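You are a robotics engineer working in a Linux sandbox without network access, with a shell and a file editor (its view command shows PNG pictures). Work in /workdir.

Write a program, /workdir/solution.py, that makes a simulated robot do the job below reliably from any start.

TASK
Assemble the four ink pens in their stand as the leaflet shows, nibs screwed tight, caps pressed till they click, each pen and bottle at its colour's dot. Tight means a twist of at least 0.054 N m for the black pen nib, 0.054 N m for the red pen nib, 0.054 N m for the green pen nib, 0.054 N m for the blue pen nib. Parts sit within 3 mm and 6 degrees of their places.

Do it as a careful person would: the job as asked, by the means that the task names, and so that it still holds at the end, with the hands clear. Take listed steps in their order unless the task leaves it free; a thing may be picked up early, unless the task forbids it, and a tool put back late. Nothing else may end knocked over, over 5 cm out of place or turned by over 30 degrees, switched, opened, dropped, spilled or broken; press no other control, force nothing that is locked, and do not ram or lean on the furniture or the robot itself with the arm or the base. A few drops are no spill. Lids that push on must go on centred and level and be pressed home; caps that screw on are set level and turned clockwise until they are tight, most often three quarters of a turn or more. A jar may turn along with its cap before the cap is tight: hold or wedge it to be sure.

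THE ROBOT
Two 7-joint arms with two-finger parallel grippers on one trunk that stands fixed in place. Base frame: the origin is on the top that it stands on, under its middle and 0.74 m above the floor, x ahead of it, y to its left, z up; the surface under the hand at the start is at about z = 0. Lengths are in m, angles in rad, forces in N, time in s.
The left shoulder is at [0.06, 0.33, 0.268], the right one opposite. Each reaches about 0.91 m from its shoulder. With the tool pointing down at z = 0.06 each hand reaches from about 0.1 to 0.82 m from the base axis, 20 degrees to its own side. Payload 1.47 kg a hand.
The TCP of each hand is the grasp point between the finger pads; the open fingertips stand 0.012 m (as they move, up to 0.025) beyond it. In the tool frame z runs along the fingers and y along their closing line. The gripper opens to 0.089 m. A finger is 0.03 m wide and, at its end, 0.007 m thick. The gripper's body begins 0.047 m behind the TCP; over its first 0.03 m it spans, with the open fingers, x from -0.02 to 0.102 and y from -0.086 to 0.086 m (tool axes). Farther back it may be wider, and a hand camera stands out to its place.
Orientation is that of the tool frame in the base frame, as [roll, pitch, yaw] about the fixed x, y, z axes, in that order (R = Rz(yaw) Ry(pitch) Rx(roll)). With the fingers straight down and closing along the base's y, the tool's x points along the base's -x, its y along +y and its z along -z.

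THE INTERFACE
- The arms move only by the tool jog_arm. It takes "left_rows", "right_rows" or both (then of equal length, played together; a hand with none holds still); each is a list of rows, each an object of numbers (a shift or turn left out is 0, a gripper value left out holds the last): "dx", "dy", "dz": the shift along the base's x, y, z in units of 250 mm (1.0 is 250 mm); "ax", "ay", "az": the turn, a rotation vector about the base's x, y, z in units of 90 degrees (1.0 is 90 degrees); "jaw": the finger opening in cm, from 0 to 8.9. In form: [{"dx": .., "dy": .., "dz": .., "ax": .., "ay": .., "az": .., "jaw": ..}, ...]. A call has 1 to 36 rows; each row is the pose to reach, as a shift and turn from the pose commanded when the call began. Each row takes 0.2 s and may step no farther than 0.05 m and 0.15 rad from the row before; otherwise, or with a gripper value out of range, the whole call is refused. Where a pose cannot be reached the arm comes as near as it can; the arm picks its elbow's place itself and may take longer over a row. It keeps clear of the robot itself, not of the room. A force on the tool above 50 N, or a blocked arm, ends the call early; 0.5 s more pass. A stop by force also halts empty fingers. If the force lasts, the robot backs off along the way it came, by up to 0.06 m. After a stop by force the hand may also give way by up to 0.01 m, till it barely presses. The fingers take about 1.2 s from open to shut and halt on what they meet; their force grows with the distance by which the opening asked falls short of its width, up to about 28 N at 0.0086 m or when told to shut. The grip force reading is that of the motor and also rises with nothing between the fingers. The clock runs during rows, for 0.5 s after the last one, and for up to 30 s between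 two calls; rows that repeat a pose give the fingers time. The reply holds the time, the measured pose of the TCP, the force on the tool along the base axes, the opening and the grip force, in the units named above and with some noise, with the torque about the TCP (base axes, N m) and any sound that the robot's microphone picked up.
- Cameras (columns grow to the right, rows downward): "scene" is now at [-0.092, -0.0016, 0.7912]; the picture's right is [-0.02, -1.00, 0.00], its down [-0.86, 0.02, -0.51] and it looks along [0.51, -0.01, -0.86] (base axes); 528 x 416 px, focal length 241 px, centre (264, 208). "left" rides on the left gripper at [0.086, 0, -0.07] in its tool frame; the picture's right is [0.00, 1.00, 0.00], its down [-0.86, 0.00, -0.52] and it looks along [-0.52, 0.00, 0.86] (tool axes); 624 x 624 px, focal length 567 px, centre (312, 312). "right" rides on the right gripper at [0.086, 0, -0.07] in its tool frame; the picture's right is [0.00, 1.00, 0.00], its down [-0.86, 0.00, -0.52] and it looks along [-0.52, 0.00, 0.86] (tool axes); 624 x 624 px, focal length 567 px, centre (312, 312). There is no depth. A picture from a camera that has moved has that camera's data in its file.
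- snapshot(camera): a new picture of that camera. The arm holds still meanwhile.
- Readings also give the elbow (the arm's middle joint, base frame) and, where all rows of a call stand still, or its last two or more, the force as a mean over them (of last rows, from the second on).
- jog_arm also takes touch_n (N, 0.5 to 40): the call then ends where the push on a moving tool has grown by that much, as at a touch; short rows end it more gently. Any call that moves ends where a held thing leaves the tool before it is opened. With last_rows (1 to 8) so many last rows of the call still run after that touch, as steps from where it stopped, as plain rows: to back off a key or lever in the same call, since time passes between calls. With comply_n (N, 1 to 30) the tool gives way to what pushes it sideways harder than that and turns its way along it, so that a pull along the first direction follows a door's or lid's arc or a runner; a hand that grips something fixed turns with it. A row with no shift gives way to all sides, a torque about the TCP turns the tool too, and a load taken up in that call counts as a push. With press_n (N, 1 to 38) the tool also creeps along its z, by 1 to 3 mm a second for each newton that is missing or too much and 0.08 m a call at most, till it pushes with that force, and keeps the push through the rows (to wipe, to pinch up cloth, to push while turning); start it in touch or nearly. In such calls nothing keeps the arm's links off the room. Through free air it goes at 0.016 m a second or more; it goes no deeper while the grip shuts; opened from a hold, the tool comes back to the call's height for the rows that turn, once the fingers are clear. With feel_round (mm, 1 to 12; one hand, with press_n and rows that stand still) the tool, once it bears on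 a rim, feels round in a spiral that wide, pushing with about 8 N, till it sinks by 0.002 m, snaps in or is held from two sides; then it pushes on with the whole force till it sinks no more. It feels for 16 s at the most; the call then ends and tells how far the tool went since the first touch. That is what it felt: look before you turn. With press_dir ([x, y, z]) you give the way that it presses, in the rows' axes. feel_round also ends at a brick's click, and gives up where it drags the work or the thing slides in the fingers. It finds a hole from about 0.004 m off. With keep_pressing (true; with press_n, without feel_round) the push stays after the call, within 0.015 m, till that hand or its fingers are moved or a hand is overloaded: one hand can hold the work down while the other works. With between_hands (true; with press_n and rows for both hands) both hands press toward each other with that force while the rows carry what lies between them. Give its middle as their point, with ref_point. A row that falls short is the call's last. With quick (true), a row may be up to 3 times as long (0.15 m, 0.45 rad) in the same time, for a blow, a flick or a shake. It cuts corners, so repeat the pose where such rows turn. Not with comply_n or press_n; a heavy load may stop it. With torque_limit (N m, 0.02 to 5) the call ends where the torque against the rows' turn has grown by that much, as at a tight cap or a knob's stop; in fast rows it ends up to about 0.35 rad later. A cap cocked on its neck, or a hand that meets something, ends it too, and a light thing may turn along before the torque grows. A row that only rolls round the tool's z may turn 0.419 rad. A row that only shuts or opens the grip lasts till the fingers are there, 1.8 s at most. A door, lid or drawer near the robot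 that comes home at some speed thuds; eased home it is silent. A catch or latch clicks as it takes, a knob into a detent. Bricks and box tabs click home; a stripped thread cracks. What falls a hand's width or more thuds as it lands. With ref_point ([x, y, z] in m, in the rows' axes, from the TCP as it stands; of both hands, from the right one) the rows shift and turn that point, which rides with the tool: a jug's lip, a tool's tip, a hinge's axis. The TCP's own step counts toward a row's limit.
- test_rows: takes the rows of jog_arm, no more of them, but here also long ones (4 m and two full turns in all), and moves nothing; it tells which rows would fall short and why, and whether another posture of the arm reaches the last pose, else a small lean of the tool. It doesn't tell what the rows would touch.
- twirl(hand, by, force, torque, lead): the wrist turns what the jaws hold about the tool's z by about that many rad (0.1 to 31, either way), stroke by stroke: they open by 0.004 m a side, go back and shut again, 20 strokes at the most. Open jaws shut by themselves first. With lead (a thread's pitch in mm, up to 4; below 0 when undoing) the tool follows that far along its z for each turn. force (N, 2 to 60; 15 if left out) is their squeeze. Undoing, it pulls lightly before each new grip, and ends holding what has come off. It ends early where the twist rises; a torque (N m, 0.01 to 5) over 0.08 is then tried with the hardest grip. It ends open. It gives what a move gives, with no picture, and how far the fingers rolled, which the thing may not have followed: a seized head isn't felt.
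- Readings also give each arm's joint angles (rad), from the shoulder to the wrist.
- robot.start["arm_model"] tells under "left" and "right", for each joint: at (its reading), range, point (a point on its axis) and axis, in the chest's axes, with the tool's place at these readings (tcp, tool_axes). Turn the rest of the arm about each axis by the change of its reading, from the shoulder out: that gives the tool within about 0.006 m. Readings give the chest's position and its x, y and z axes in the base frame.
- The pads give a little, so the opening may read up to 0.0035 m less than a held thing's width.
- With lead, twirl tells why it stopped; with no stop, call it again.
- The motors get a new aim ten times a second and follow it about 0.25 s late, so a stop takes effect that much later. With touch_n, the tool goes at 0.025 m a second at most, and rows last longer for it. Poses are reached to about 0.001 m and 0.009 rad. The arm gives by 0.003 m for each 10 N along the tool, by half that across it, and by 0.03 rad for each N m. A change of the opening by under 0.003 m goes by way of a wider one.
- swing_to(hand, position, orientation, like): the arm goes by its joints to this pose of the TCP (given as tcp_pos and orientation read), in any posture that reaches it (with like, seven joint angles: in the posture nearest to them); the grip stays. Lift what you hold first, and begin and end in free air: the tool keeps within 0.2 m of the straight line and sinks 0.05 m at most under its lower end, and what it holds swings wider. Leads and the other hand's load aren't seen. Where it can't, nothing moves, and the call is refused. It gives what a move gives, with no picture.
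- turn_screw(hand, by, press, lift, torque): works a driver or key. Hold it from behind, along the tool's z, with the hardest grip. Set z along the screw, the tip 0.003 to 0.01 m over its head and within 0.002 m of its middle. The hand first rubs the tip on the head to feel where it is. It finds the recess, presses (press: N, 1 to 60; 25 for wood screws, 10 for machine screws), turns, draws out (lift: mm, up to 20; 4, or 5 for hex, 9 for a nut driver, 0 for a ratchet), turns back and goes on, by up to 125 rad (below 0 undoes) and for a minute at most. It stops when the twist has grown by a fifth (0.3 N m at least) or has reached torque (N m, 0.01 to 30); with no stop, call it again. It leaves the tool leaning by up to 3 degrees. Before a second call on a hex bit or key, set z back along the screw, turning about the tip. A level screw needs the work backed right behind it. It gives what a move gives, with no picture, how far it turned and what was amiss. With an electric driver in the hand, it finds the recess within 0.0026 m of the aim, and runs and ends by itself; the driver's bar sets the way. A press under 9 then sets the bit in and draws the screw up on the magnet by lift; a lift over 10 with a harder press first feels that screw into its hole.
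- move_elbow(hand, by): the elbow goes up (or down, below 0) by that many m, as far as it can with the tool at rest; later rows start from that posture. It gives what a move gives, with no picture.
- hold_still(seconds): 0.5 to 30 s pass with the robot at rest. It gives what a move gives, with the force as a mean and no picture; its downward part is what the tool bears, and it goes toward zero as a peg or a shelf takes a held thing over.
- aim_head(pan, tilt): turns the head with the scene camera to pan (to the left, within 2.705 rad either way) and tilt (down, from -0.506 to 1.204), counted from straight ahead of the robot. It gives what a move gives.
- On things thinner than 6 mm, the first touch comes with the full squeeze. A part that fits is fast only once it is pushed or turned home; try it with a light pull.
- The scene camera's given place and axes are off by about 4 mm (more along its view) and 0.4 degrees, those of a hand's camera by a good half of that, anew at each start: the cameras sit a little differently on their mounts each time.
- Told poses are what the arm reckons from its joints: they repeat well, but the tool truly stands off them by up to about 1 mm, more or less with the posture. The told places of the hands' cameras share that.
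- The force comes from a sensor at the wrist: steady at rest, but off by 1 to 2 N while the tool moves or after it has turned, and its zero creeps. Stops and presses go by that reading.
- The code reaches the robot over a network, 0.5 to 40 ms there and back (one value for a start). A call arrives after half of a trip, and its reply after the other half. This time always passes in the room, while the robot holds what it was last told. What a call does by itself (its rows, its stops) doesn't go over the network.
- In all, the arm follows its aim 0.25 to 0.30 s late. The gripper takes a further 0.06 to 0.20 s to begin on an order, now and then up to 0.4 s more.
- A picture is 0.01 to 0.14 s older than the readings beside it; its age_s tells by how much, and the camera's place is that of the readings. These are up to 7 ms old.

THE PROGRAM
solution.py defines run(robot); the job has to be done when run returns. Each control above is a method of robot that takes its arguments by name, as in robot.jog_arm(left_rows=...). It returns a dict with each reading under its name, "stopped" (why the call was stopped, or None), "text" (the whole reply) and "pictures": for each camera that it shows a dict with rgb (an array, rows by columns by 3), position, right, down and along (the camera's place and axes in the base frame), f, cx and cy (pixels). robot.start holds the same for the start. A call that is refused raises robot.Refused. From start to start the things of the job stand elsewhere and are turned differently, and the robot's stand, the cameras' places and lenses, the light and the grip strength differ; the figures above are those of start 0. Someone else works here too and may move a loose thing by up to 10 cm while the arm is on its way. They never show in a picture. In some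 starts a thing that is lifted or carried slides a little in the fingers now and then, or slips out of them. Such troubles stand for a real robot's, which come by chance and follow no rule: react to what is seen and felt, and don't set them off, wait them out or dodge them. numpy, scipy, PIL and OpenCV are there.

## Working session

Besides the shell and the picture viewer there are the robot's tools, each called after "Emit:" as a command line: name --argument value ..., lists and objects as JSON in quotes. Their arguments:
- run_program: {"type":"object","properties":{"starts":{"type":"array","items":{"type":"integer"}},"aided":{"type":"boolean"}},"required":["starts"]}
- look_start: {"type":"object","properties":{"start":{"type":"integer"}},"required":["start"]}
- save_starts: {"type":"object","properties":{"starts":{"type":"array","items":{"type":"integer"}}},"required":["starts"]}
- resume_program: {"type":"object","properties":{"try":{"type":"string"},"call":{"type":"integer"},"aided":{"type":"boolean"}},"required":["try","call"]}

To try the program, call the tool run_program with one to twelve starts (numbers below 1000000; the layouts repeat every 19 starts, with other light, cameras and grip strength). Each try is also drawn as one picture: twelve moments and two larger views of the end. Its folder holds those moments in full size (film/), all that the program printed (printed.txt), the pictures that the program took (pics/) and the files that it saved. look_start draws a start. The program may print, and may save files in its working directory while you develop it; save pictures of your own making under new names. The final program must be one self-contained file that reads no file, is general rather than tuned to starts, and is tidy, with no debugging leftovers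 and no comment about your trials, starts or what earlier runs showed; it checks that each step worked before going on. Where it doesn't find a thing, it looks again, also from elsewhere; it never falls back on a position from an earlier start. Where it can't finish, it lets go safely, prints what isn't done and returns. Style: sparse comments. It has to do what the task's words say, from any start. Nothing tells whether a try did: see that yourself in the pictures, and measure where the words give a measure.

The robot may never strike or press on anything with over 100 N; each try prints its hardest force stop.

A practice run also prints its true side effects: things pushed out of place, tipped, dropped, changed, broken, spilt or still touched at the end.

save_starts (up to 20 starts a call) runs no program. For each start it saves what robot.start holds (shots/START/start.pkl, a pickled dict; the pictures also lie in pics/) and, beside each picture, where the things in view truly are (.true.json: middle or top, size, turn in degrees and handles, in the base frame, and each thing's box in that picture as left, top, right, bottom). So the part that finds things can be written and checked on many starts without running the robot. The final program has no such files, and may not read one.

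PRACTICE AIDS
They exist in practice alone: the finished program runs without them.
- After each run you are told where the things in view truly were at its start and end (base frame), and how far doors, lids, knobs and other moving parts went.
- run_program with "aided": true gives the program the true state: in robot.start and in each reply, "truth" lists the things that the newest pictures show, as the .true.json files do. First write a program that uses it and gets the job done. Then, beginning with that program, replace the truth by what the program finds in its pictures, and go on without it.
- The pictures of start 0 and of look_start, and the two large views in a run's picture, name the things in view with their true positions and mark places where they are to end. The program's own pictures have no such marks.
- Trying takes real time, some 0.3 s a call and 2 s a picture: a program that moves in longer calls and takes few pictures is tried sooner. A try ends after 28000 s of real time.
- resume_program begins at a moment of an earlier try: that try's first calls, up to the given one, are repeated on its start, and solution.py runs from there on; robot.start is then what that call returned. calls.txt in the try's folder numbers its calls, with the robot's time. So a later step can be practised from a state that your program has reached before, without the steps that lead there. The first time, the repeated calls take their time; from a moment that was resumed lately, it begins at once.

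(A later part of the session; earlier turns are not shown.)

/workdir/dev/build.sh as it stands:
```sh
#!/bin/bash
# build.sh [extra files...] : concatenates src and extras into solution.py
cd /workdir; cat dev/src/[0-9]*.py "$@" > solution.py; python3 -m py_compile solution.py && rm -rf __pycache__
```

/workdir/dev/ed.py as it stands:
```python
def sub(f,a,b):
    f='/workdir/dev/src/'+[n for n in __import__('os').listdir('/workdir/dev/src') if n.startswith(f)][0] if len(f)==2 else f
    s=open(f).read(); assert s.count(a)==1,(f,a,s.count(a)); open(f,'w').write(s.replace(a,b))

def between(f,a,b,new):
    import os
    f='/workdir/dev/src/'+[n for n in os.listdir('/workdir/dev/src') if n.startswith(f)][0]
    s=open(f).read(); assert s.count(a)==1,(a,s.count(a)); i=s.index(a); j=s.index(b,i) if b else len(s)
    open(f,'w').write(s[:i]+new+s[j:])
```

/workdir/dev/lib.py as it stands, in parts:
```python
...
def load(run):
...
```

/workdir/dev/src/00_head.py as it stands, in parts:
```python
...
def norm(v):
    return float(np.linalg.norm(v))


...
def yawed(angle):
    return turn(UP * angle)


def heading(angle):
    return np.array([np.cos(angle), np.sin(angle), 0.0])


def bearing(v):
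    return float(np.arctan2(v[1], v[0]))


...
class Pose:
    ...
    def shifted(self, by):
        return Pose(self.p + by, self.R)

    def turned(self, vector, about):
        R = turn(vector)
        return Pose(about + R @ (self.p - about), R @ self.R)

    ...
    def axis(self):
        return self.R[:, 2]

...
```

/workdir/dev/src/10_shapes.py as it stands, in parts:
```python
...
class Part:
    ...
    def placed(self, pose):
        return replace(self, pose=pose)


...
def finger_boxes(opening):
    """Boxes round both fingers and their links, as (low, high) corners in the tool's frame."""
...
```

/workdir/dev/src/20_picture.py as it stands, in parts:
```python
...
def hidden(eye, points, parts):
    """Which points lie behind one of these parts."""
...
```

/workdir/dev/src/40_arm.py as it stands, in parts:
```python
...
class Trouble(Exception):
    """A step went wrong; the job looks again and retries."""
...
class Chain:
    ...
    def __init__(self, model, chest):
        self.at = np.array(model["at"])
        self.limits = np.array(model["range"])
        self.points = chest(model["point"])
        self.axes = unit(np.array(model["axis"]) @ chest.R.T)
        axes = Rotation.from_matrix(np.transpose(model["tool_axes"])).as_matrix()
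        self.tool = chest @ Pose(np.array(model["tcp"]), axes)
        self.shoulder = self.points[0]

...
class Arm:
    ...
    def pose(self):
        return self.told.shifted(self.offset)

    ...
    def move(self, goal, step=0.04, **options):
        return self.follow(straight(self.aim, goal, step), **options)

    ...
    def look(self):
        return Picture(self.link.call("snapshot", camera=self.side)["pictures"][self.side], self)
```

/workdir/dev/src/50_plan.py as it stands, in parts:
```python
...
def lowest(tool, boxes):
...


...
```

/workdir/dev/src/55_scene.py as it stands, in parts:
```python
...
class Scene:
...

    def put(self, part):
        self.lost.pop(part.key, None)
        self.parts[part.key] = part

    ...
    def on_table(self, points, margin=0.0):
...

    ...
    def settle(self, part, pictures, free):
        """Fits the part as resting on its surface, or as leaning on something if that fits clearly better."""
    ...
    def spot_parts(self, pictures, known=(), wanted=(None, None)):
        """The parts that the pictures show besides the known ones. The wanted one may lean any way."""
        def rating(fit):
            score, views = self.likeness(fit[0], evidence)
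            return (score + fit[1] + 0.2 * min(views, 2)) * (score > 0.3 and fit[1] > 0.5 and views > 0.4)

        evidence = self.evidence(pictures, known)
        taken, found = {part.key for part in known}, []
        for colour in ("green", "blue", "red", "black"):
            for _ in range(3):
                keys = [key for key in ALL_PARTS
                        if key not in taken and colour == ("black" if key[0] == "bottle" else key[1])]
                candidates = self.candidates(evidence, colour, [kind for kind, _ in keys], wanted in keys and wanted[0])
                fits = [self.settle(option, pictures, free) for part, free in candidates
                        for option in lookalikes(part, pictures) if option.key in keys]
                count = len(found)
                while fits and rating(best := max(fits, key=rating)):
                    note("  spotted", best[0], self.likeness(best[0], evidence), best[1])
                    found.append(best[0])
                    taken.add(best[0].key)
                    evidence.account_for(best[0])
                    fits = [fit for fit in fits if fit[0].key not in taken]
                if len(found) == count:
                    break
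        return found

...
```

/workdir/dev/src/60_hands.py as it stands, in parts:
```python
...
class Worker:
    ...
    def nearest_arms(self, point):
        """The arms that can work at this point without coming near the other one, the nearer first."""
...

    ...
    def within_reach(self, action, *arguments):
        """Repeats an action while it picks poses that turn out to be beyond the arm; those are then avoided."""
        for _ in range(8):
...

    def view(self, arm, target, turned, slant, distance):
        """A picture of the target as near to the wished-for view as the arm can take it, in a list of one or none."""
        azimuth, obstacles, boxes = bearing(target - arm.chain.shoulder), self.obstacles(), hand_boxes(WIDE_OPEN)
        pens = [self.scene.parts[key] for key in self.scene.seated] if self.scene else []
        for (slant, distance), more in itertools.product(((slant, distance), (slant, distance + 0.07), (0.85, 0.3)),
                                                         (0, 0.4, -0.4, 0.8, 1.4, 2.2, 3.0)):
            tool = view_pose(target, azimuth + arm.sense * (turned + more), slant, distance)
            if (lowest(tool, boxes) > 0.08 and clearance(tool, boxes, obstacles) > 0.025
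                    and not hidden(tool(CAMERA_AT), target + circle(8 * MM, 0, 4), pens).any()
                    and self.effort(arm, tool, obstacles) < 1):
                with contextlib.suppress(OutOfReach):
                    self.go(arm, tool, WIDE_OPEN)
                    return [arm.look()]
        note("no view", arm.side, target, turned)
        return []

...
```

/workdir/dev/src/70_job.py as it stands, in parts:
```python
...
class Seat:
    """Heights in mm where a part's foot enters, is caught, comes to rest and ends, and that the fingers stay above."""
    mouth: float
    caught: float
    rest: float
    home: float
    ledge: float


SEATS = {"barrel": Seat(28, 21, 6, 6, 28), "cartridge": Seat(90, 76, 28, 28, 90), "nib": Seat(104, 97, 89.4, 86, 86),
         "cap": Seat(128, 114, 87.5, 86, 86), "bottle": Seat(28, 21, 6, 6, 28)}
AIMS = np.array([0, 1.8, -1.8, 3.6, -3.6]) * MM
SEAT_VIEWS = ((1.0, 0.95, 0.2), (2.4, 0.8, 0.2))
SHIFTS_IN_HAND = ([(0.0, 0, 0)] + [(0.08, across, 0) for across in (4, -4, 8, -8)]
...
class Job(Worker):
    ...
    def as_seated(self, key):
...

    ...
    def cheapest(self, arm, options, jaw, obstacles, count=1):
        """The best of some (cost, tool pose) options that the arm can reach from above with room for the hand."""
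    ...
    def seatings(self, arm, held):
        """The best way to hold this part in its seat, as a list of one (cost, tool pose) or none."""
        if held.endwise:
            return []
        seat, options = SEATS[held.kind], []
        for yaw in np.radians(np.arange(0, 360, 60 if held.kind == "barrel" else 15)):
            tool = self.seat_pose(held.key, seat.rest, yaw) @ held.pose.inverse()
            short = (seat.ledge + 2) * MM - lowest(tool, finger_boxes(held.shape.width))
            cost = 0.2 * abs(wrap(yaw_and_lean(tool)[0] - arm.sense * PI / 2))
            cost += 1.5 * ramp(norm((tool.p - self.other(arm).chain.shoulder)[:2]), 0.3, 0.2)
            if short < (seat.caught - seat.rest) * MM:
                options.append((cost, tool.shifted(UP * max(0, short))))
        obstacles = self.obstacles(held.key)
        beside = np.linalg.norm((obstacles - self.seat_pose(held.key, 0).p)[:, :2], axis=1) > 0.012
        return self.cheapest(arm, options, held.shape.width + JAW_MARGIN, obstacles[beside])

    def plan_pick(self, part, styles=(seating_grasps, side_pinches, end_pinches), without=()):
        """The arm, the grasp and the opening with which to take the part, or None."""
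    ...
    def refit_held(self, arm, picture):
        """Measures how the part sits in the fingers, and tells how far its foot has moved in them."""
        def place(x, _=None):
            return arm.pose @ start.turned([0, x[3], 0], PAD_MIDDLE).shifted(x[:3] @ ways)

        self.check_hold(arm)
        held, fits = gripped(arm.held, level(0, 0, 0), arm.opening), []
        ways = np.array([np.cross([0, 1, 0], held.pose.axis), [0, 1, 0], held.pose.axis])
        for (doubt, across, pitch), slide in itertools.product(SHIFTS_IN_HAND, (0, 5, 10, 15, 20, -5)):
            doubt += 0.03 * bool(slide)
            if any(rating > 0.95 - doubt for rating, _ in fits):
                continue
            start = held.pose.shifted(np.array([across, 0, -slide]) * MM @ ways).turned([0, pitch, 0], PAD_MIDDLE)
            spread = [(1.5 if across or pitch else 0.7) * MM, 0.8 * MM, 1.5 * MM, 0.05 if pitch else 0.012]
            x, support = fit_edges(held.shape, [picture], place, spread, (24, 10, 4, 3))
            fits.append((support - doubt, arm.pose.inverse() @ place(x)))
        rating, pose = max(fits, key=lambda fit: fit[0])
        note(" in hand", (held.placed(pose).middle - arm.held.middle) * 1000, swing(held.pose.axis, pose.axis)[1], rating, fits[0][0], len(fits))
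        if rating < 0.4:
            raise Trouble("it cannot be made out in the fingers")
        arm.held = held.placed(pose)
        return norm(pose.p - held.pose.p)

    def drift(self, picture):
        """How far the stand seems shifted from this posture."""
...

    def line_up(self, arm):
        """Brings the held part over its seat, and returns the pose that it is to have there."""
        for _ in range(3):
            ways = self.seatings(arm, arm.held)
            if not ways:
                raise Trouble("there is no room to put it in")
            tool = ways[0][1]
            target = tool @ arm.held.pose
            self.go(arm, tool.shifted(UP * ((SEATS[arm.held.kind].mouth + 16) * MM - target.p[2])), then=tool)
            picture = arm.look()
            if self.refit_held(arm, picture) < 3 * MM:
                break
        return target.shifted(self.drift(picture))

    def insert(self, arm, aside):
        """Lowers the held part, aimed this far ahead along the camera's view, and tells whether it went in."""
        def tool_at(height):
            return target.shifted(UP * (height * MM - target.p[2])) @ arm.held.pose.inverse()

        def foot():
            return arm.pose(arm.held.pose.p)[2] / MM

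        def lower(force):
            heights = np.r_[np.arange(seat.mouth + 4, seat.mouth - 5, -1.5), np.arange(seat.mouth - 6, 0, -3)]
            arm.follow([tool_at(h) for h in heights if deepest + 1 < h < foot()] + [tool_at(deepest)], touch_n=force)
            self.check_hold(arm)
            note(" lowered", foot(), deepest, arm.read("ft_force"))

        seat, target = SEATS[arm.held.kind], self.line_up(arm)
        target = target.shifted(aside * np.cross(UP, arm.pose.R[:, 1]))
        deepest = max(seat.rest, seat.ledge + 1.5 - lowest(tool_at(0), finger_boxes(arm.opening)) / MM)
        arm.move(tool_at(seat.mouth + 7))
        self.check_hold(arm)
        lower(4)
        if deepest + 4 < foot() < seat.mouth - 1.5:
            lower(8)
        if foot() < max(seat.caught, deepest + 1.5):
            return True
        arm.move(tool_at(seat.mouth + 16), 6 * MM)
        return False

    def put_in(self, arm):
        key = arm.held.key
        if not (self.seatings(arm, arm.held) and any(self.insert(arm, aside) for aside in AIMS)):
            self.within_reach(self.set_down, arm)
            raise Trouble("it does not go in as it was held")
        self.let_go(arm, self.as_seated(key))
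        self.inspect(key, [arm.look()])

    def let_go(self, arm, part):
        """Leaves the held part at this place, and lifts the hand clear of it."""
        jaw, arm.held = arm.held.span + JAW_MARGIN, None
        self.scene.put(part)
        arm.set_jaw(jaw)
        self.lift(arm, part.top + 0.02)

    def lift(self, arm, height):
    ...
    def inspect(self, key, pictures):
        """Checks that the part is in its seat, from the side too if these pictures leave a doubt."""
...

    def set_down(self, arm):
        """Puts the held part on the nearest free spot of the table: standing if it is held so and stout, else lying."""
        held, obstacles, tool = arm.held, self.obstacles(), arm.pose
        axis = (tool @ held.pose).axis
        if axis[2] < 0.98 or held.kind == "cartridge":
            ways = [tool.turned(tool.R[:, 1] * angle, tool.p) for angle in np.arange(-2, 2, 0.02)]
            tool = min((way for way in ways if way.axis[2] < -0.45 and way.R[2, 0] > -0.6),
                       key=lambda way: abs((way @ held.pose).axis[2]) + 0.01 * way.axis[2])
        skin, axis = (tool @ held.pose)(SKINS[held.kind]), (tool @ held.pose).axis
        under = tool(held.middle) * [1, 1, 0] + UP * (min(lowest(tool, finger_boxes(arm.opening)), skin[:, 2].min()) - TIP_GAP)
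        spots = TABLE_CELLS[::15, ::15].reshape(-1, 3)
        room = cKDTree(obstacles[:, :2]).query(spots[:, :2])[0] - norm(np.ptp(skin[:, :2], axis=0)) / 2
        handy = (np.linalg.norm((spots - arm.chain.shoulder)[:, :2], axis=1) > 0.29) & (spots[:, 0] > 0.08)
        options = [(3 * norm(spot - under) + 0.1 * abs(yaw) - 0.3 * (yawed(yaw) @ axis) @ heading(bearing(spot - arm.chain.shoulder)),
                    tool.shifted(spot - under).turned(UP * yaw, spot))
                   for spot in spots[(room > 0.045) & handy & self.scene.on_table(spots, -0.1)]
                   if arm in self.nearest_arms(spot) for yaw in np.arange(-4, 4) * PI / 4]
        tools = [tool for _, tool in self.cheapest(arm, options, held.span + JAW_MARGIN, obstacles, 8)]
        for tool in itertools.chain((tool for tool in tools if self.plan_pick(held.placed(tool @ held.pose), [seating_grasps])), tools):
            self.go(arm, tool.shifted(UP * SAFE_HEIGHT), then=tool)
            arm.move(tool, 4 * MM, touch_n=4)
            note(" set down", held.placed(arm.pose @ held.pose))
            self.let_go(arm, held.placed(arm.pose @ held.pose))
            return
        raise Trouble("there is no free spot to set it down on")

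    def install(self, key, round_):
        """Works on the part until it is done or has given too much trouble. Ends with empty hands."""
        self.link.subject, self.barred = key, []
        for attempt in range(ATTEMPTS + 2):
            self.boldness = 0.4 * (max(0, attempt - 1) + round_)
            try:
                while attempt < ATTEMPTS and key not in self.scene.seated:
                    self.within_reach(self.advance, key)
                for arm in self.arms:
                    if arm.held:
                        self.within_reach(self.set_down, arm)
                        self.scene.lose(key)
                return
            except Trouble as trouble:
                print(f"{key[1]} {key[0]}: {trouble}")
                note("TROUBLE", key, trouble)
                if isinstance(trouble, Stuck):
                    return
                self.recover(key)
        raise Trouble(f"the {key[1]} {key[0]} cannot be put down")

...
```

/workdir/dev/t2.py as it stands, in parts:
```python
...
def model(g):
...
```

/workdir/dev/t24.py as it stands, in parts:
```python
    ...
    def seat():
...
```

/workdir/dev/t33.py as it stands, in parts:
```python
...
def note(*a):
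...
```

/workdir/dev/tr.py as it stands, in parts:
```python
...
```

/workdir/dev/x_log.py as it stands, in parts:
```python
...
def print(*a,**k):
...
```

```bash
cd /workdir && cat dev/src/10_shapes.py; cat dev/x_log.py dev/x_force.py; cat dev/ed.py; cat dev/t33.py
```

```text
# ---------------------------------------------------------------- shapes

class Shape:
    """A part as a stack of convex pieces: (paint, [(height, radius), ...], corners), in mm."""

    def __init__(self, width, *pieces):
        self.width = width * MM
        self.paints = [paint for paint, _, _ in pieces]
        self.corners = [np.vstack([circle(r * MM, z * MM, n) for z, r in rings]) for _, rings, n in pieces]
        self.spans = [(rings[0][0] * MM, rings[-1][0] * MM) for _, rings, _ in pieces]
        self.profile = np.array([ring for _, rings, _ in pieces if len(rings) > 1 for ring in rings]) * MM
        self.length, self.radius = self.profile.max(0)
        self.patches = {paint: np.array(rings) * MM for paint, rings, _ in pieces if rings[-1][0] - rings[0][0] > 4}

    def hulls(self, picture, pose):
        """Each piece's paint and outline (on the part and in the picture), the nearest first."""
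        eye = pose.inverse()(picture.pose.p)[2]
        order = np.argsort([max(low - eye, eye - high) for low, high in self.spans])
        found = []
        for i in order:
            pixels = picture.project(pose(self.corners[i]))
            ring = cv2.convexHull(pixels.astype(np.float32), returnPoints=False)[:, 0]
            found.append((self.paints[i], self.corners[i][ring], pixels[ring]))
        return found

    def edges(self, picture, pose):
        """Points of the part on its visible edges, with their outward normals in the picture."""
        points, normals, nearer = [], [], []
        for _, corners, pixels in self.hulls(picture, pose):
            sides = np.roll(pixels, -1, 0) - pixels
            lengths = np.linalg.norm(sides, axis=1)
            outward = unit(sides)[:, ::-1] * [1, -1]
            ends = np.cumsum(lengths)
            count = int(np.clip(ends[-1] / 4, 6, 90))
            along = (np.arange(count) + 0.5) * ends[-1] / count
            side = np.searchsorted(ends, along)
            share = (1 - (ends[side] - along) / np.maximum(lengths[side], 1e-9))[:, None]
            spots = corners[side] * (1 - share) + np.roll(corners, -1, 0)[side] * share
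            at = picture.project(pose(spots))
            shown = np.ones(count, bool)
            for other, out in nearer:
                shown &= ((at[:, None] - other) * out).sum(-1).max(1) > 0.4
            nearer.append((pixels, outward))
            points.append(spots[shown])
            normals.append(outward[side][shown])
        return np.vstack(points), np.vstack(normals)


class FlatShape:
    """Edges drawn on a plane, given as closed polygons."""

    def __init__(self, polygons, spacing):
        points, tangents = [], []
        for polygon in polygons:
            for a, b in zip(polygon, np.roll(polygon, -1, 0)):
                count = int(np.clip(round(norm(b - a) / spacing), 1, 24))
                for share in np.arange(1, count + 1) / (count + 1):
                    points.append(a + share * (b - a))
                    tangents.append(unit(b - a))
        self.points, self.tangents = np.array(points), np.array(tangents)

    def edges(self, picture, pose):
        step = picture.project(pose(self.points + 1e-4 * self.tangents)) - picture.project(pose(self.points))
        return self.points, unit(step)[:, ::-1] * [1, -1]


def rectangle(x0, x1, y0, y1):
    return np.array([[x0, y0, 0], [x1, y0, 0], [x1, y1, 0], [x0, y1, 0]], float)


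SHAPES = {
    "barrel": Shape(17, ("ink", [(0, 8.1), (2, 9.81), (80, 9.81)], 6), ("ink", [(80.01, 9.81)], 6),
                    ("metal", [(80.02, 5.4), (84, 5.4)], 32), ("bore", [(84.01, 4.65)], 32)),
    "cartridge": Shape(8.5, ("ink", [(0, 2.7), (3.7, 4.35), (64, 4.35)], 24),
                       ("white", [(64, 4.35), (74.2, 4.35), (76, 3.3)], 24), ("white", [(76.01, 3.3)], 24)),
    "nib": Shape(15, ("ink", [(0, 7.45), (21.8, 7.45), (32, 3.5)], 32), ("metal", [(32, 3.5), (37, 1.6)], 16),
                 ("metal", [(37.01, 1.6)], 16), ("tip", [(37.02, 0.5), (41.7, 0.5)], 8)),
    "cap": Shape(19.6, ("ink", [(0, 9.8), (1.5, 9.8)], 32), ("metal", [(1.5, 9.9), (6.5, 9.9)], 32),
                 ("ink", [(6.5, 9.8), (47, 9.8), (48, 9.2)], 32)),
    "bottle": Shape(34, ("ink", [(0, 15), (2, 17), (42, 17), (50, 10)], 40),
                    ("black", [(50, 11.5), (63, 11.5), (64, 10.9)], 32)),
}

STAND_OUTLINE = rectangle(-42, 30, -168, 168) * MM
STAND_HOLES = ([circle(10.39 * MM, 0, 6) + [0, y, 0] for y in PEN_HOLES]
               + [circle(17.85 * MM, 0, 32) + [0, y, 0] for y in WELLS])
STAND_DOTS = [circle(8.0 * MM, 0.45 * MM, 20) + [DOT_ROW, y, 0] for y in PEN_HOLES]
STAND_MARKS = [circle(11 * MM, 0, 12), circle(9 * MM, 0, 12) + [DOT_ROW, 0, 0],
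               circle(9 * MM, -42 * MM, 12)[:, ::-1] - UP * STAND_TOP / 2]
STAND = FlatShape([STAND_OUTLINE] + STAND_HOLES + STAND_DOTS, 3.4 * MM)
HOLDER_OUTLINE = rectangle(-HOLDER_HALF[0], HOLDER_HALF[0], -HOLDER_HALF[1], HOLDER_HALF[1])
HOLDER = FlatShape([HOLDER_OUTLINE], 5 * MM)
LEAFLET_PRINT = np.array([(139 * s, y, 265 * s) for s in np.linspace(0.07, 1, 8) for y in range(-210, 211, 30)]) * MM
OUTLINES = {"stand": STAND_OUTLINE, "rack": HOLDER_OUTLINE, "board": HOLDER_OUTLINE}


@dataclass(frozen=True, eq=False)
class Part:
    """A part whose pose has its origin at the foot and its z along the part."""
    kind: str
    colour: str
    pose: Pose

    @property
    def shape(self):
        return SHAPES[self.kind]

    @property
    def key(self):
        return self.kind, self.colour

    @property
    def upright(self):
        return self.pose.axis[2] > 0.95

    @property
    def endwise(self):
        """For a pose in the tool's frame: whether the fingers hold the part by its two ends."""
        return abs(self.pose.axis[1]) > 0.7

    @property
    def span(self):
        return self.shape.length if self.endwise else self.shape.width

    @property
    def squeeze(self):
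        """The opening to ask for; fingers that missed a part's ends must not run on into the table."""
        return self.span - 0.012 if self.endwise else 0.0

    @property
    def middle(self):
        return self.at(self.shape.length / 2)

    @property
    def top(self):
        return max(float(self.pose(corners)[:, 2].max()) for corners in self.shape.corners)

    def at(self, height):
        return self.pose.p + self.pose.axis * height

    def placed(self, pose):
        return replace(self, pose=pose)


def fingertip(opening):
    """How far the fingertips stand beyond the TCP."""
    return float(np.interp(opening / MM, [0, 12, 25, 40, 60, 75, 89], [23.7, 24.5, 24.5, 23.5, 20.5, 17, 12])) * MM


def finger_boxes(opening):
    """Boxes round both fingers and their links, as (low, high) corners in the tool's frame."""
    half, tip = opening / 2 / MM, fingertip(opening) / MM
    one = [((-15.7, half, tip - 41), (15.7, half + 7, tip)),
           ((-9, half + 7, tip - 41), (9, half + 14, tip - 5)),
           ((-15, half + 2, -48), (15, half + 19, tip - 39)),
           ((-8, half + 19, -48), (8, half + 34, tip - 47)),
           ((-8, half + 34, -80), (8, min(half + 50, 86), tip - 57))]
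    other = [((a[0], -b[1], a[2]), (b[0], -a[1], b[2])) for a, b in one]
    return np.array(one + other) * MM


BODY_BOXES = np.array([((-27, -51, -85), (27, 51, -46)), ((-38, -51, -170), (38, 51, -85)),
                       ((68, -16, -99), (104, 16, -63)), ((30, -8, -126), (80, 8, -84)),
                       ((-57, -19, -120), (-28, 19, -77))]) * MM


def box_corners(box):
    return np.array(list(itertools.product(*np.transpose(box))))




import pickle, time, traceback
np.set_printoptions(precision=2,suppress=True,linewidth=250)
_LOG=open('log.txt','w'); _S=dict(n=0,t=0,truth={},pics=[],job=None,hist=[])
def _fmt(a):
    if isinstance(a,Part): return f"{a.colour}-{a.kind}@{np.round(a.middle*1000,1)} t{np.degrees(np.arccos(np.clip(a.pose.axis[2],-1,1))):.0f}"
    if isinstance(a,(float,np.floating)): return f"{a:.3f}"
    if isinstance(a,tuple): return '('+' '.join(map(_fmt,a))+')'
    return str(a).replace('\n',' | ')
def note(*a): print(f"{_S['n']:4d} {_S['t']:6.1f}",*map(_fmt,a),file=_LOG,flush=True)
_call=Link.call
def _logged(self,control,**k):
    r=_call(self,control,**k); _S['n']+=1; _S['t']=self.readings.get('t',0); job=_S['job']
    if _S['t']>_S.get('limit',2200): raise SystemExit('dev time limit')
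    extra=[l for l in r.get('text','').split('\n') if l.startswith('heard')]
    if extra or (r.get('stopped') and 'as much as was asked' not in r['stopped']): note('  !',control,extra,r.get('stopped'))
    if control=='move_elbow': note('  elbow',k,self.readings[k['hand']+'_joint angles'])
    for t in r.get('truth',[]) if control=='snapshot' else []:
        o=_S['truth'].get(t['name'])
        if o and ('holder' in t['name'] or 'leaflet' in t['name']) and norm(np.subtract(o['centre'],t['centre']))>0.002: note('  MOVED',t['name'],o['centre'],t['centre'],o['yaw'],t['yaw'])
        _S['truth'][t['name']]=t
    _S['hist'].append((_S['n'],control,{a:b for a,b in k.items() if 'rows' not in a},{a:b for a,b in r.items() if a not in('pictures','truth')}))
    if control=='snapshot' and k['camera']!='scene':
        arm=job.arms[k['camera']=='right']; d=dict(r['pictures'][arm.side]); d['rgb']=cv2.imencode('.png',np.asarray(d['rgb'],np.uint8))[1]
        sc=job.scene; P=lambda q:(q.p,q.R)
        _S['pics'].append(dict(n=_S['n'],side=arm.side,data=d,p=arm.told.p,R=arm.told.R,opening=arm.opening,truth=r.get('truth'),held=arm.held and (arm.held.key,P(arm.held.pose)),
            scene=sc and dict(fix={n:P(q) for n,q in sc.fixtures.items()},parts={n:P(q.pose) for n,q in sc.parts.items()},seated=set(sc.seated),places=sc.places)))
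        if arm.held and r.get('truth'):
            for t in r['truth']:
                w=t['name'].split()
                if w[-1]==arm.held.kind and w[0]==arm.held.colour.replace('white','pen'):
                    note('  true in hand',(arm.pose.inverse()(t['centre'])-arm.held.middle)*1000,'tilt',t['tilt'])
    return r
Link.call=_logged
def _name(key): return {'sepia':'sepia ink bottle','white':'pen cleaner bottle'}.get(key[1]) or f"{key[1]} {'ink' if key[0]=='cartridge' else 'pen'} {key[0]}"
_fetch=Job.fetch
def _fetch2(self,part):
    t=_S['truth'].get(_name(part.key))
    if t and (not part.upright or t['tilt']>5 or norm(part.middle-t['centre'])>0.004): note(' FETCH',part,'true',(t['centre']-part.middle)*1000,t['tilt'],t['yaw'],np.degrees(bearing(part.pose.axis)))
    return _fetch(self,part)
Job.fetch=_fetch2
_print=print
def print(*a,**k):
    if k or str(a[0]).startswith(('Not','The')): _print(*a,**k)
def run(robot):
    job=_S['job']=Job(robot); t0=time.time()
    try: job.work()
    except Exception: note(traceback.format_exc()); raise
    finally:
        note('END done',job.scene and len(job.scene.seated),'real',time.time()-t0,'cpu',time.process_time())
        pickle.dump(dict(pics=_S['pics'],truth=_S['truth'],hist=_S['hist'],start={k:v for k,v in robot.start.items() if k!='pictures'},**{a.side:dict(mp=a.mount.p,mR=a.mount.R,offset=a.offset,white=a.white) for a in job.arms}),open('data.pkl','wb'))

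# forced drops, no screwing or pressing
_F=dict(rng=None,done=set(),P=0.55,left=None)
_follow=Arm.follow
def _dropping(self,poses,jaw=None,**o):
    if self.held and not self.held.endwise and not o and jaw is None:
        if _F['rng'] is None: _F['rng']=np.random.default_rng(int(abs(self.mount.p[0])*1e9))
        if self.held.key not in _F['done']:
            _F['done'].add(self.held.key); _F['left']=int(_F['rng'].integers(4,36)) if _F['rng'].random()<_F['P'] else None
        k=_F['left']
        if k is not None and k<min(len(poses),33):
            _F['left']=None; rows=self.rows((poses+[poses[-1]]*2)[:k+3])
            for j,r in enumerate(rows[self.side+'_rows']): r['jaw']=0 if j<k else self.held.shape.width*100+0.8
            self.link.call('jog_arm',**rows); self.forget_aim(); note('FORCED',self.held.key,poses[k](self.held.middle)*1000)
            return dict(stopped='forced')
        if k is not None: _F['left']-=len(poses)
    elif o: _F['left']=None
    return _follow(self,poses,jaw,**o)
Arm.follow=_dropping
Arm.holds=property(lambda self: self.held.squeeze+0.004<self.opening<self.held.span+0.005)
SEATS['nib']=Seat(104,97,89.4,89.4,86); SEATS['cap']=Seat(131,117,88,88,86)
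Job.fasten=lambda self,key: self.fastened.add(key)
ROUNDS=1; ATTEMPTS=6
def _step2(self,kind):
    order=list(SEATS); i=order.index(kind)
    for key in sorted((k for k in ALL_PARTS if k[0]==kind),key=lambda k:-self.scene.places[k[1]]):
        if i in (0,4) or (order[i-1],key[1]) in self.scene.seated:
            self.install(key,0)
            if key not in self.scene.seated: note('FAILED',key)
    return True
Job.step=_step2
def sub(f,a,b):
    f='/workdir/dev/src/'+[n for n in __import__('os').listdir('/workdir/dev/src') if n.startswith(f)][0] if len(f)==2 else f
    s=open(f).read(); assert s.count(a)==1,(f,a,s.count(a)); open(f,'w').write(s.replace(a,b))

def between(f,a,b,new):
    import os
    f='/workdir/dev/src/'+[n for n in os.listdir('/workdir/dev/src') if n.startswith(f)][0]
    s=open(f).read(); assert s.count(a)==1,(a,s.count(a)); i=s.index(a); j=s.index(b,i) if b else len(s)
    open(f,'w').write(s[:i]+new+s[j:])
# replans situations run:n:kind:colour
from t24 import *
import lib
def note(*a):
    if 'plans' in a[0]: print('   ',a[1],[ '%.2f %s lean %.2f'%(x[0],x[1],x[3]) for x in a[2:-1]],a[-1])
lib.note=note
def situation(a):
    r,n,*k=a.split(':'); r=r.replace('_','_start'); job=setup(r); D,E,get=load2(r); k=tuple(k)
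    m=min(x for x in E if x>int(n)); S=job.scene=get(m).scene
    p=S.parts.get(k)
    if not p:
        ms=[x for x in E if x<=int(n)][-3:]; S=job.scene=get(ms[-1]).scene; S.update([get(x) for x in ms],k); p=S.parts.get(k)
    return job,p
if __name__=='__main__':
  for a in sys.argv[1:]:
    job,p=situation(a); print(a,p and p.middle*1000,p and p.pose.axis); t=time.time()
    job.pick=lambda part,*plan: print('    pick',part.key); job.boldness=0.01
    try: p and job.fetch(p)
    except Trouble as e: print('    ',e)
    print('    %.1fs'%(time.time()-t))
```

```bash
cd /workdir/dev && cp -r src src_ctx6 && grep -n "def hidden" -A16 src/*.py && grep -n "def fit_edges" -A42 src/20_picture.py && cat t24.py && python3 - <<'E'
import pickle,glob,numpy as np
D=pickle.load(open(glob.glob('/workdir/runs/021_start0*/data.pkl')[0],'rb')) if glob.glob('/workdir/runs/021_start0*/data.pkl') else None
for f in sorted(glob.glob('/workdir/runs/02[13]_*/data.pkl')):
    D=pickle.load(open(f,'rb'))
    J=np.array([[h[3][s+'_joint angles'][5] for s in('left','right')] for h in D['hist'] if 'left_joint angles' in h[3]])
    print(f.split('/')[-2],J.min(0),(J<0.14).sum(0))
print(D['start']['arm_model']['left']['range'])
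E
```

```text
src/20_picture.py:167:def hidden(eye, points, parts):
src/20_picture.py-168-    """Which points lie behind one of these parts."""
src/20_picture.py-169-    behind = np.zeros(len(points), bool)
src/20_picture.py-170-    rays = points - eye
src/20_picture.py-171-    ranges = np.linalg.norm(rays, axis=1)
src/20_picture.py-172-    for part in parts:
src/20_picture.py-173-        heights = np.linspace(0.08, 0.92, 9) * part.shape.length
src/20_picture.py-174-        radii = np.interp(heights, *part.shape.profile.T) + 1.5 * MM
src/20_picture.py-175-        centres = part.pose.p + np.outer(heights, part.pose.axis) - eye
src/20_picture.py-176-        along = unit(rays) @ centres.T
src/20_picture.py-177-        aside = (centres ** 2).sum(1) - along ** 2
src/20_picture.py-178-        behind |= ((aside < radii ** 2) & (along < ranges[:, None])).any(1)
src/20_picture.py-179-    return behind
src/20_picture.py-180-
src/20_picture.py-181-
113:def fit_edges(shape, pictures, place, spread, reaches=(14, 5, 3), hide=(), above=-1.0, noise=1.5):
114-    """Fits place(x, picture), a pose of the shape, to the pictures' edges.
115-
116-    x starts at zero and is expected within `spread`. Returns x and the share of the edges that was found.
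117-    """
118-    spread = np.asarray(spread, float)
119-    x = np.zeros(len(spread))
120-    random = np.random.default_rng(0)
121-    support = 0.0
122-    for reach in reaches:
123-        slopes, profiles = [], []
124-        for picture in pictures:
125-            pose = place(x * spread, picture)
126-            points, normals = shape.edges(picture, pose)
127-            spots = pose(points)
128-            shown = picture.shows(spots) & ~hidden(picture.pose.p, spots, hide) & (spots[:, 2] > above)
129-            if shown.sum() < 6:
130-                continue
131-            points, normals = points[shown], normals[shown]
132-            pixels = picture.project(pose(points))
133-            moved = [picture.project(place((x + step) * spread, picture)(points)) for step in 1e-3 * np.eye(len(x))]
134-            slopes.append(((np.array(moved) - pixels) * normals).sum(-1).T / 1e-3)
135-            profiles.append(edge_profiles(picture, pixels, normals, reach))
136-        if not slopes:
137-            return x * spread, 0.0
138-        slopes, profiles = np.vstack(slopes), np.vstack(profiles)
139-        step = coarse_step(slopes, profiles, reach, x, random) if reach > 6 else np.zeros(len(x))
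140-        for width in (2.0, 1.5, 1.0, 0.7, 0.7):
141-            found, weights = nearest_peaks(profiles, reach, slopes @ step, 1.5 * width)
142-            trust = weights / (1 + ((found - slopes @ step) / width) ** 2) ** 2 / noise ** 2
143-            weighted = slopes.T * trust
144-            step = np.linalg.solve(weighted @ slopes + np.eye(len(x)), weighted @ found - x)
145-        x = x + step
146-        support = float(np.mean(ramp(weights, 0, 0.4) * (np.abs(found - slopes @ step) < 1.5)))
147-    return x * spread, support
148-
149-
150-def coarse_step(slopes, profiles, reach, x, random):
151-    """A random search, narrowing by rounds, for the step that puts most edge points on edges."""
152-    strength = ramp(profiles, 0.03, 0.25) * profiles / np.maximum(maximum_filter1d(profiles, 13, axis=1), 1e-6)
153-    rows = np.arange(len(slopes))
154-    sizes, ways = np.linalg.eigh(slopes.T @ slopes / len(slopes))
155-    steps = np.zeros((1, len(x)))
# planning mock: no pictures
from lib import *
def setj(arm,pose,j):
    r=arm.link.readings; s=arm.side; r[s+'_tcp_pos']=pose.p; r[s+'_orientation']=Rotation.from_matrix(pose.R).as_euler('xyz'); r[s+'_joint angles']=j; arm.commanded=pose
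log=[]
def travel(self,arm,goal,jaw=None):
    t=time.time(); obstacles=np.vstack([self.obstacles(),arm_skin(self.other(arm))])
    way=route(arm,goal,obstacles,jaw or arm.opening); b=hand_boxes(jaw or arm.opening,arm.held)
    lows=[lowest(p,b) for p,_ in way]; log.append((lows[0],min(lows),max(lows),lows[-1],len(way),time.time()-t))
    if jaw: arm.link.readings[arm.side+'_opening']=jaw
    setj(arm,goal,arm.chain.solve(goal,way[-1][1]))
Worker.travel=travel
def mock(job,p):
    plan=job.plan_pick(p,[seating_grasps])
    if not plan: return 'NOPLAN' if job.plan_pick(p) else 'NOGRASP'
    arm,tool,jaw=plan
    job.go(arm,tool.shifted(UP*(max(SAFE_HEIGHT,p.top+.015)-lowest(tool,hand_boxes(jaw)))),jaw)
    setj(arm,tool,arm.chain.solve(tool,arm.joints)); arm.held=gripped(p,tool); job.scene.parts.pop(p.key,None); arm.link.readings[arm.side+'_opening']=p.shape.width
    def seat():
        w=job.seatings(arm,arm.held)
        if not w: return None
        t=w[0][1]; job.go(arm,t.shifted(UP*((SEATS[p.kind].mouth+16)*MM-(t@arm.held.pose).p[2]))); return t
    t=job.within_reach(seat); arm.held=None
    if t is None: return 'NOSEAT'
    return '%s%.1f %.0f-%.0f n%d'%(arm.side[0],norm(yaw_and_lean(t)[1]),log[-1][1]*1000,log[-1][2]*1000,log[-1][4])
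def setup(run):
    D,E,get=load2(run)
    class R: start=D['start']
    job=Job(R); n=[n for n in E if E[n]['scene'] and len(E[n]['scene']['parts'])>10][0]; job.scene=get(n).scene; return job
if __name__=='__main__':
  for run in sys.argv[1:]:
    job=setup(run); S=job.scene; o=[]
    for k in ALL_PARTS:
        job.barred=[]
        if k in S.parts: o.append(k[0][:3]+' '+job.within_reach(mock,job,S.parts[k])+' B'*len(job.barred))
        S.put(job.as_seated(k))
    print(run,'; '.join(o),'maxT %.1f'%max(l[5] for l in log))
021_start11 [0.578 0.096] [0 2]
021_start13 [0.625 0.391] [0 0]
021_start15 [0.585 0.452] [0 0]
021_start18 [0.466 0.424] [0 0]
021_start2 [0.511 0.382] [0 0]
021_start3 [0.623 0.447] [0 0]
021_start5 [0.489 0.45 ] [0 0]
021_start6 [0.621 0.36 ] [0 0]
021_start7 [0.62  0.422] [0 0]
021_start9 [0.644 0.457] [0 0]
023_start1 [0.122 0.36 ] [1 0]
023_start10 [-1.328 -0.665] [18  6]
023_start12 [-1.089  0.368] [8 0]
023_start13 [0.627 0.365] [0 0]
023_start14 [-0.686  0.449] [20  0]
023_start16 [ 0.091 -0.195] [1 3]
023_start18 [-0.164  0.272] [3 0]
023_start4 [0.426 0.365] [0 0]
023_start9 [0.646 0.269] [0 0]
[[-3.05433, 3.05433], [-2.02458, 2.05949], [-3.05433, 3.05433], [-0.05236, 3.15905], [-3.05433, 3.05433], [-1.65806, 3.10669], [-3.05433, 3.05433]]
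```

```bash
cd /workdir/dev && python3 - <<'E'
from ed import *
sub('40','''        self.limits = np.array(model["range"])
''','''        self.limits = np.array(model["range"])
        self.limits[5, 0] = 0.1  # a straight wrist is singular
''')
# seatings: keep the held part in the camera's view
sub('70','''            if short < (seat.caught - seat.rest) * MM:
                options.append((cost, tool.shifted(UP * max(0, short))))
''','''            if short < (seat.caught - seat.rest) * MM:
                over = tool.shifted(UP * (seat.hover - seat.rest) * MM)
                cost += 8 * hidden(over(CAMERA_AT), (over @ held.pose)(SKINS[held.kind][::5]), pens).mean()
                options.append((cost, tool.shifted(UP * max(0, short))))
''')
sub('70','''        seat, options = SEATS[held.kind], []
''','''        seat, pens, options = SEATS[held.kind], self.scene.pens, []
''')
sub('70','''    ledge: float

''','''    ledge: float

    @property
    def hover(self):
        return self.mouth + 16

''')
sub('55','''    def put(self, part):
''','''    @property
    def pens(self):
        return [self.parts[key] for key in self.seated]

    def put(self, part):
''')
sub('60','''        pens = [self.scene.parts[key] for key in self.scene.seated] if self.scene else []
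''','''        pens = self.scene.pens if self.scene else []
''')
sub('70','''        """Measures how the part sits in the fingers, and tells how far its foot has moved in them."""''',
 '''        """Measures how the part sits in the fingers, and tells whether it is plainly still as it was."""''')
sub('70','''spread, (24, 10, 4, 3))
            fits.append((support - doubt''','''spread, (24, 10, 4, 3), self.scene.pens)
            fits.append((support - doubt''')
sub('70','''        if rating < 0.4:
            raise Trouble("it cannot be made out in the fingers")
        arm.held = held.placed(pose)
        return norm(pose.p - held.pose.p)
''','''        if rating < max(0.4, 0.6 - 0.2 * self.boldness):
            self.barred.append((arm, arm.aim))
            return False
        arm.held = held.placed(pose)
        return norm(pose.p - held.pose.p) < 3 * MM
''')
between('70','    def line_up(self, arm):','        def tool_at(height):','''    def line_up(self, arm):
        """Brings the held part over its seat, and returns the pose that it is to have there, or None."""
        for _ in range(4):
            for _, tool in self.seatings(arm, arm.held):
                target = tool @ arm.held.pose
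                self.go(arm, tool.shifted(UP * (SEATS[arm.held.kind].hover * MM - target.p[2])), then=tool)
                picture = arm.look()
                if self.refit_held(arm, picture):
                    return target.shifted(self.drift(picture))
        return None

    def insert(self, arm, target):
        """Lowers the held part towards this pose, and tells whether it went in."""
''')
sub('70','''        seat, target = SEATS[arm.held.kind], self.line_up(arm)
        target = target.shifted(aside * np.cross(UP, arm.pose.R[:, 1]))
''','''        seat = SEATS[arm.held.kind]
''')
sub('70','tool_at(seat.mouth + 16), 6 * MM)','tool_at(seat.hover), 6 * MM)')
between('70','    def put_in(self, arm):','    def let_go(','''    def put_in(self, arm):
        """Puts the held part into its seat. After a miss it aims farther or nearer along the camera's view."""
        key = arm.held.key
        for ahead in AIMS:
            target = self.line_up(arm)
            if not target:
                break
            if self.insert(arm, target.shifted(ahead * np.cross(UP, arm.pose.R[:, 1]))):
                self.let_go(arm, self.as_seated(key))
                self.inspect(key, [arm.look()])
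                return
        self.within_reach(self.set_down, arm)
        raise Trouble("it does not go in as it was held")

''')
between('70','    def set_down(self, arm):','    def install(','''    def restings(self, arm, tool, obstacles):
        """Ways, with their costs, to bring the held part on to a free spot of the table with the tool slanted like this."""
        part = arm.held.placed(tool @ arm.held.pose)
        skin = part.pose(SKINS[part.kind])
        under = part.middle * [1, 1, 0] + UP * (min(lowest(tool, finger_boxes(arm.opening)), skin[:, 2].min()) - TIP_GAP)
        spots = TABLE_CELLS[::15, ::15].reshape(-1, 3)
        room = cKDTree(obstacles[:, :2]).query(spots[:, :2])[0] - norm(np.ptp(skin[:, :2], axis=0)) / 2
        handy = (np.linalg.norm((spots - arm.chain.shoulder)[:, :2], axis=1) > 0.29) & (spots[:, 0] > 0.08)
        good = (room > 0.045) & handy & self.scene.on_table(spots, -0.1)
        for (spot, gap), yaw in itertools.product(zip(spots[good], room[good]), np.arange(-4, 4) * PI / 4):
            if arm in self.nearest_arms(spot):
                outward = (yawed(yaw) @ part.pose.axis) @ heading(bearing(spot - arm.chain.shoulder))
                cost = 3 * norm(spot - under) + 0.1 * abs(yaw) - 0.3 * outward - 10 * min(gap, 0.09)
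                yield cost, tool.shifted(spot - under).turned(UP * yaw, spot)

    def set_down(self, arm):
        """Puts the held part on the table: standing if it is stout and the hand can stand it up, else lying."""
        held, obstacles, tool = arm.held, self.obstacles(), arm.pose
        ways = [tool.turned(tool.R[:, 1] * angle, tool.p) for angle in np.arange(-2, 2, 0.02)]
        lying = min((way for way in ways if way.axis[2] < -0.45 and way.R[2, 0] > -0.6),
                    key=lambda way: abs((way @ held.pose).axis[2]) + 0.01 * way.axis[2])
        stands = (tool @ held.pose).axis[2] > 0.98 and held.kind != "cartridge"
        for slanted in [tool, lying] if stands else [lying]:
            options = self.restings(arm, slanted, obstacles)
            tools = [tool for _, tool in self.cheapest(arm, options, held.span + JAW_MARGIN, obstacles, 24)[::3]]
            handy = (tool for tool in tools if self.plan_pick(held.placed(tool @ held.pose), [seating_grasps]))
            for tool in itertools.chain(handy, tools):
                self.go(arm, tool.shifted(UP * SAFE_HEIGHT), then=tool)
                arm.move(tool, 4 * MM, touch_n=4)
                note(" set down", held.placed(arm.pose @ held.pose))
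                self.let_go(arm, held.placed(arm.pose @ held.pose))
                return
        raise Trouble("there is no free spot to set it down on")

''')
sub('55','''                fits = [self.settle(option, pictures, free) for part, free in candidates
''','''                candidates += [(part, False) for key, part in self.lost.items() if key in keys and not part.upright]
                fits = [self.settle(option, pictures, free) for part, free in candidates
''')
E
./build.sh && grep -n "def lookalikes" -A22 src/35_parts.py; python3 tr.py 023 | head -70
```

```text
163:def lookalikes(part, pictures):
164-    """What else the part's telltale paint leaves open: a bottle's filling, or which way round a part lies."""
165-    if part.kind == "bottle":
166-        return [replace(part, colour=filling_of(part, pictures))]
167-    middle = part.at(part.shape.patches["ink"][[0, -1], 0].mean())
168-    pivots = [part.pose.R[:, 0]] + [UP] * bool(0.1 < abs(part.pose.axis[2]) < 0.4)
169-    return [part] + [part.placed(part.pose.turned(PI * pivot, middle)) for pivot in pivots]
170-
171-
172-def filling_of(bottle, pictures):
173-    body = bottle.pose(np.vstack([circle(r * MM, z * MM, 12) for r, z in ((15, 44), (15, 38), (15, 5))]))
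174-    brown = np.concatenate([p.tint("sepia", p.project(body))[p.shows(body)] for p in pictures])
175-    return "sepia" if brown.sum() > 0.12 * len(brown) else "white"
176-
177-
== 023_start1
barrel black: 58 left arm was stopped: ;
barrel red: 100 FORC;
barrel green: 181 FORC;
cartridge green: 282 FORC; 282 slipped out of fingers;
cap black: 396 FORC; 438 sits too high or askew;
cap red: 469 FORC;
cap green: 513 FORC; 543 does not go in as was ;
== 023_start10
barrel red: 83 FORC; 83 slipped out of fingers;
barrel green: 111 FORC; 111 slipped out of fingers;
nib black: 242 does not go in as was ;
nib green: 319 FORC; 353 does not go in as was ;
nib blue: 395 FORC; 432 is no longer where was; 474 is no longer where was; B B B B 565 is no longer where was; B B 682 left arm was stopped: ; B B
698 1012.8   POSTURE [ 0.53  0.22  0.61  2.25  0.66 -0.21 -0.88] [ 0.55  0.21  0.54  2.29  0.36 -0.21 -0.6 ]
nib blue: 703 no room to put in; 714 FAIL;
cap red: 767 does not go in as was ;
== 023_start12
barrel red: 76 FORC;
barrel green: 121 FORC; 151 does not go in as was ; B
barrel blue: 205 FORC; 242 does not go in as was ; 272 does not go in as was ;
cartridge red: 331 FORC;
cartridge green: 379 FORC; 379 slipped out of fingers;
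cartridge blue: 401 FORC; 433 does not go in as was ;
cap red: 579 FORC; 610 does not go in as was ;
cap blue: 669 FORC;
bottle sepia: 718 FORC; B B B 741 does not go in as was ;
== 023_start13
barrel red: 78 FORC;
barrel green: 133 FORC;
cartridge red: 226 FORC; 226 slipped out of fingers;
cartridge green: 247 FORC;
nib red: 338 FORC;
nib blue: 416 does not go in as was ; B
cap black: 456 is no longer where was;
bottle white: 601 FORC;
== 023_start14
barrel black: 58 FORC;
barrel red: 104 FORC; 133 does not go in as was ; B 214 does not go in as was ;
barrel green: 262 FORC;
cartridge black: 333 FORC; B
380  563.0   POSTURE [ 1.57 -1.03 -0.73  3.02 -0.23 -0.14 -0.32] [ 1.59 -1.04 -0.66  3.02  0.06 -0.14 -0.53]
cartridge black: 385 cannot be made out in ; 402 cannot be made out in ; 407 cannot be made out in ; B 416 cannot be made out in ; 427 cannot be made out in ; 436 FAIL;
cap red: 573 FORC;
cap green: 625 FORC; 656 does not go in as was ;
bottle sepia: 718 right arm was stopped:;
== 023_start16
barrel green: 96 FORC;
barrel blue: 142 FORC; B B B B
cartridge black: 198 FORC;
nib red: 318 FORC; 350 no room to put in; 352 no free spot to set do; 353 no free spot to set do; 354 no free spot to set do; 355 no free spot to set do; 356 no free spot to set do; 357 no free spot to set do;
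== 023_start18
B B B
barrel red: 75 FORC; 106 does not go in as was ; 134 does not go in as was ; 162 does not go in as was ; 191 does not go in as was ;
cartridge black: 283 FORC;
cartridge red: 328 FORC; B
nib green: 460 FORC;
nib blue: 507 FORC; 539 does not go in as was ;
cap black: 582 FORC;
cap red: 634 FORC; 665 cannot be made out in ; 671 cannot be made out in ; 677 cannot be made out in ; 683 cannot be made out in ; 689 cannot be made out in ; 691 no free spot to set do; 692 no free spot to set do;
== 023_start4
barrel black: 58 FORC;
barrel green: 148 FORC; 148 slipped out of fingers;
barrel blue: 172 FORC;
cartridge red: 239 FORC; 280 does not go in as was ;
cartridge green: 334 FORC; 363 does not go in as was ;
nib black: 427 FORC;
nib green: 500 FORC; 531 does not go in as was ; 561 does not go in as was ;
cap red: 652 FORC;
bottle sepia: 741 FORC; 761 no room to get at it; 761 FAIL; B B B B B B
```

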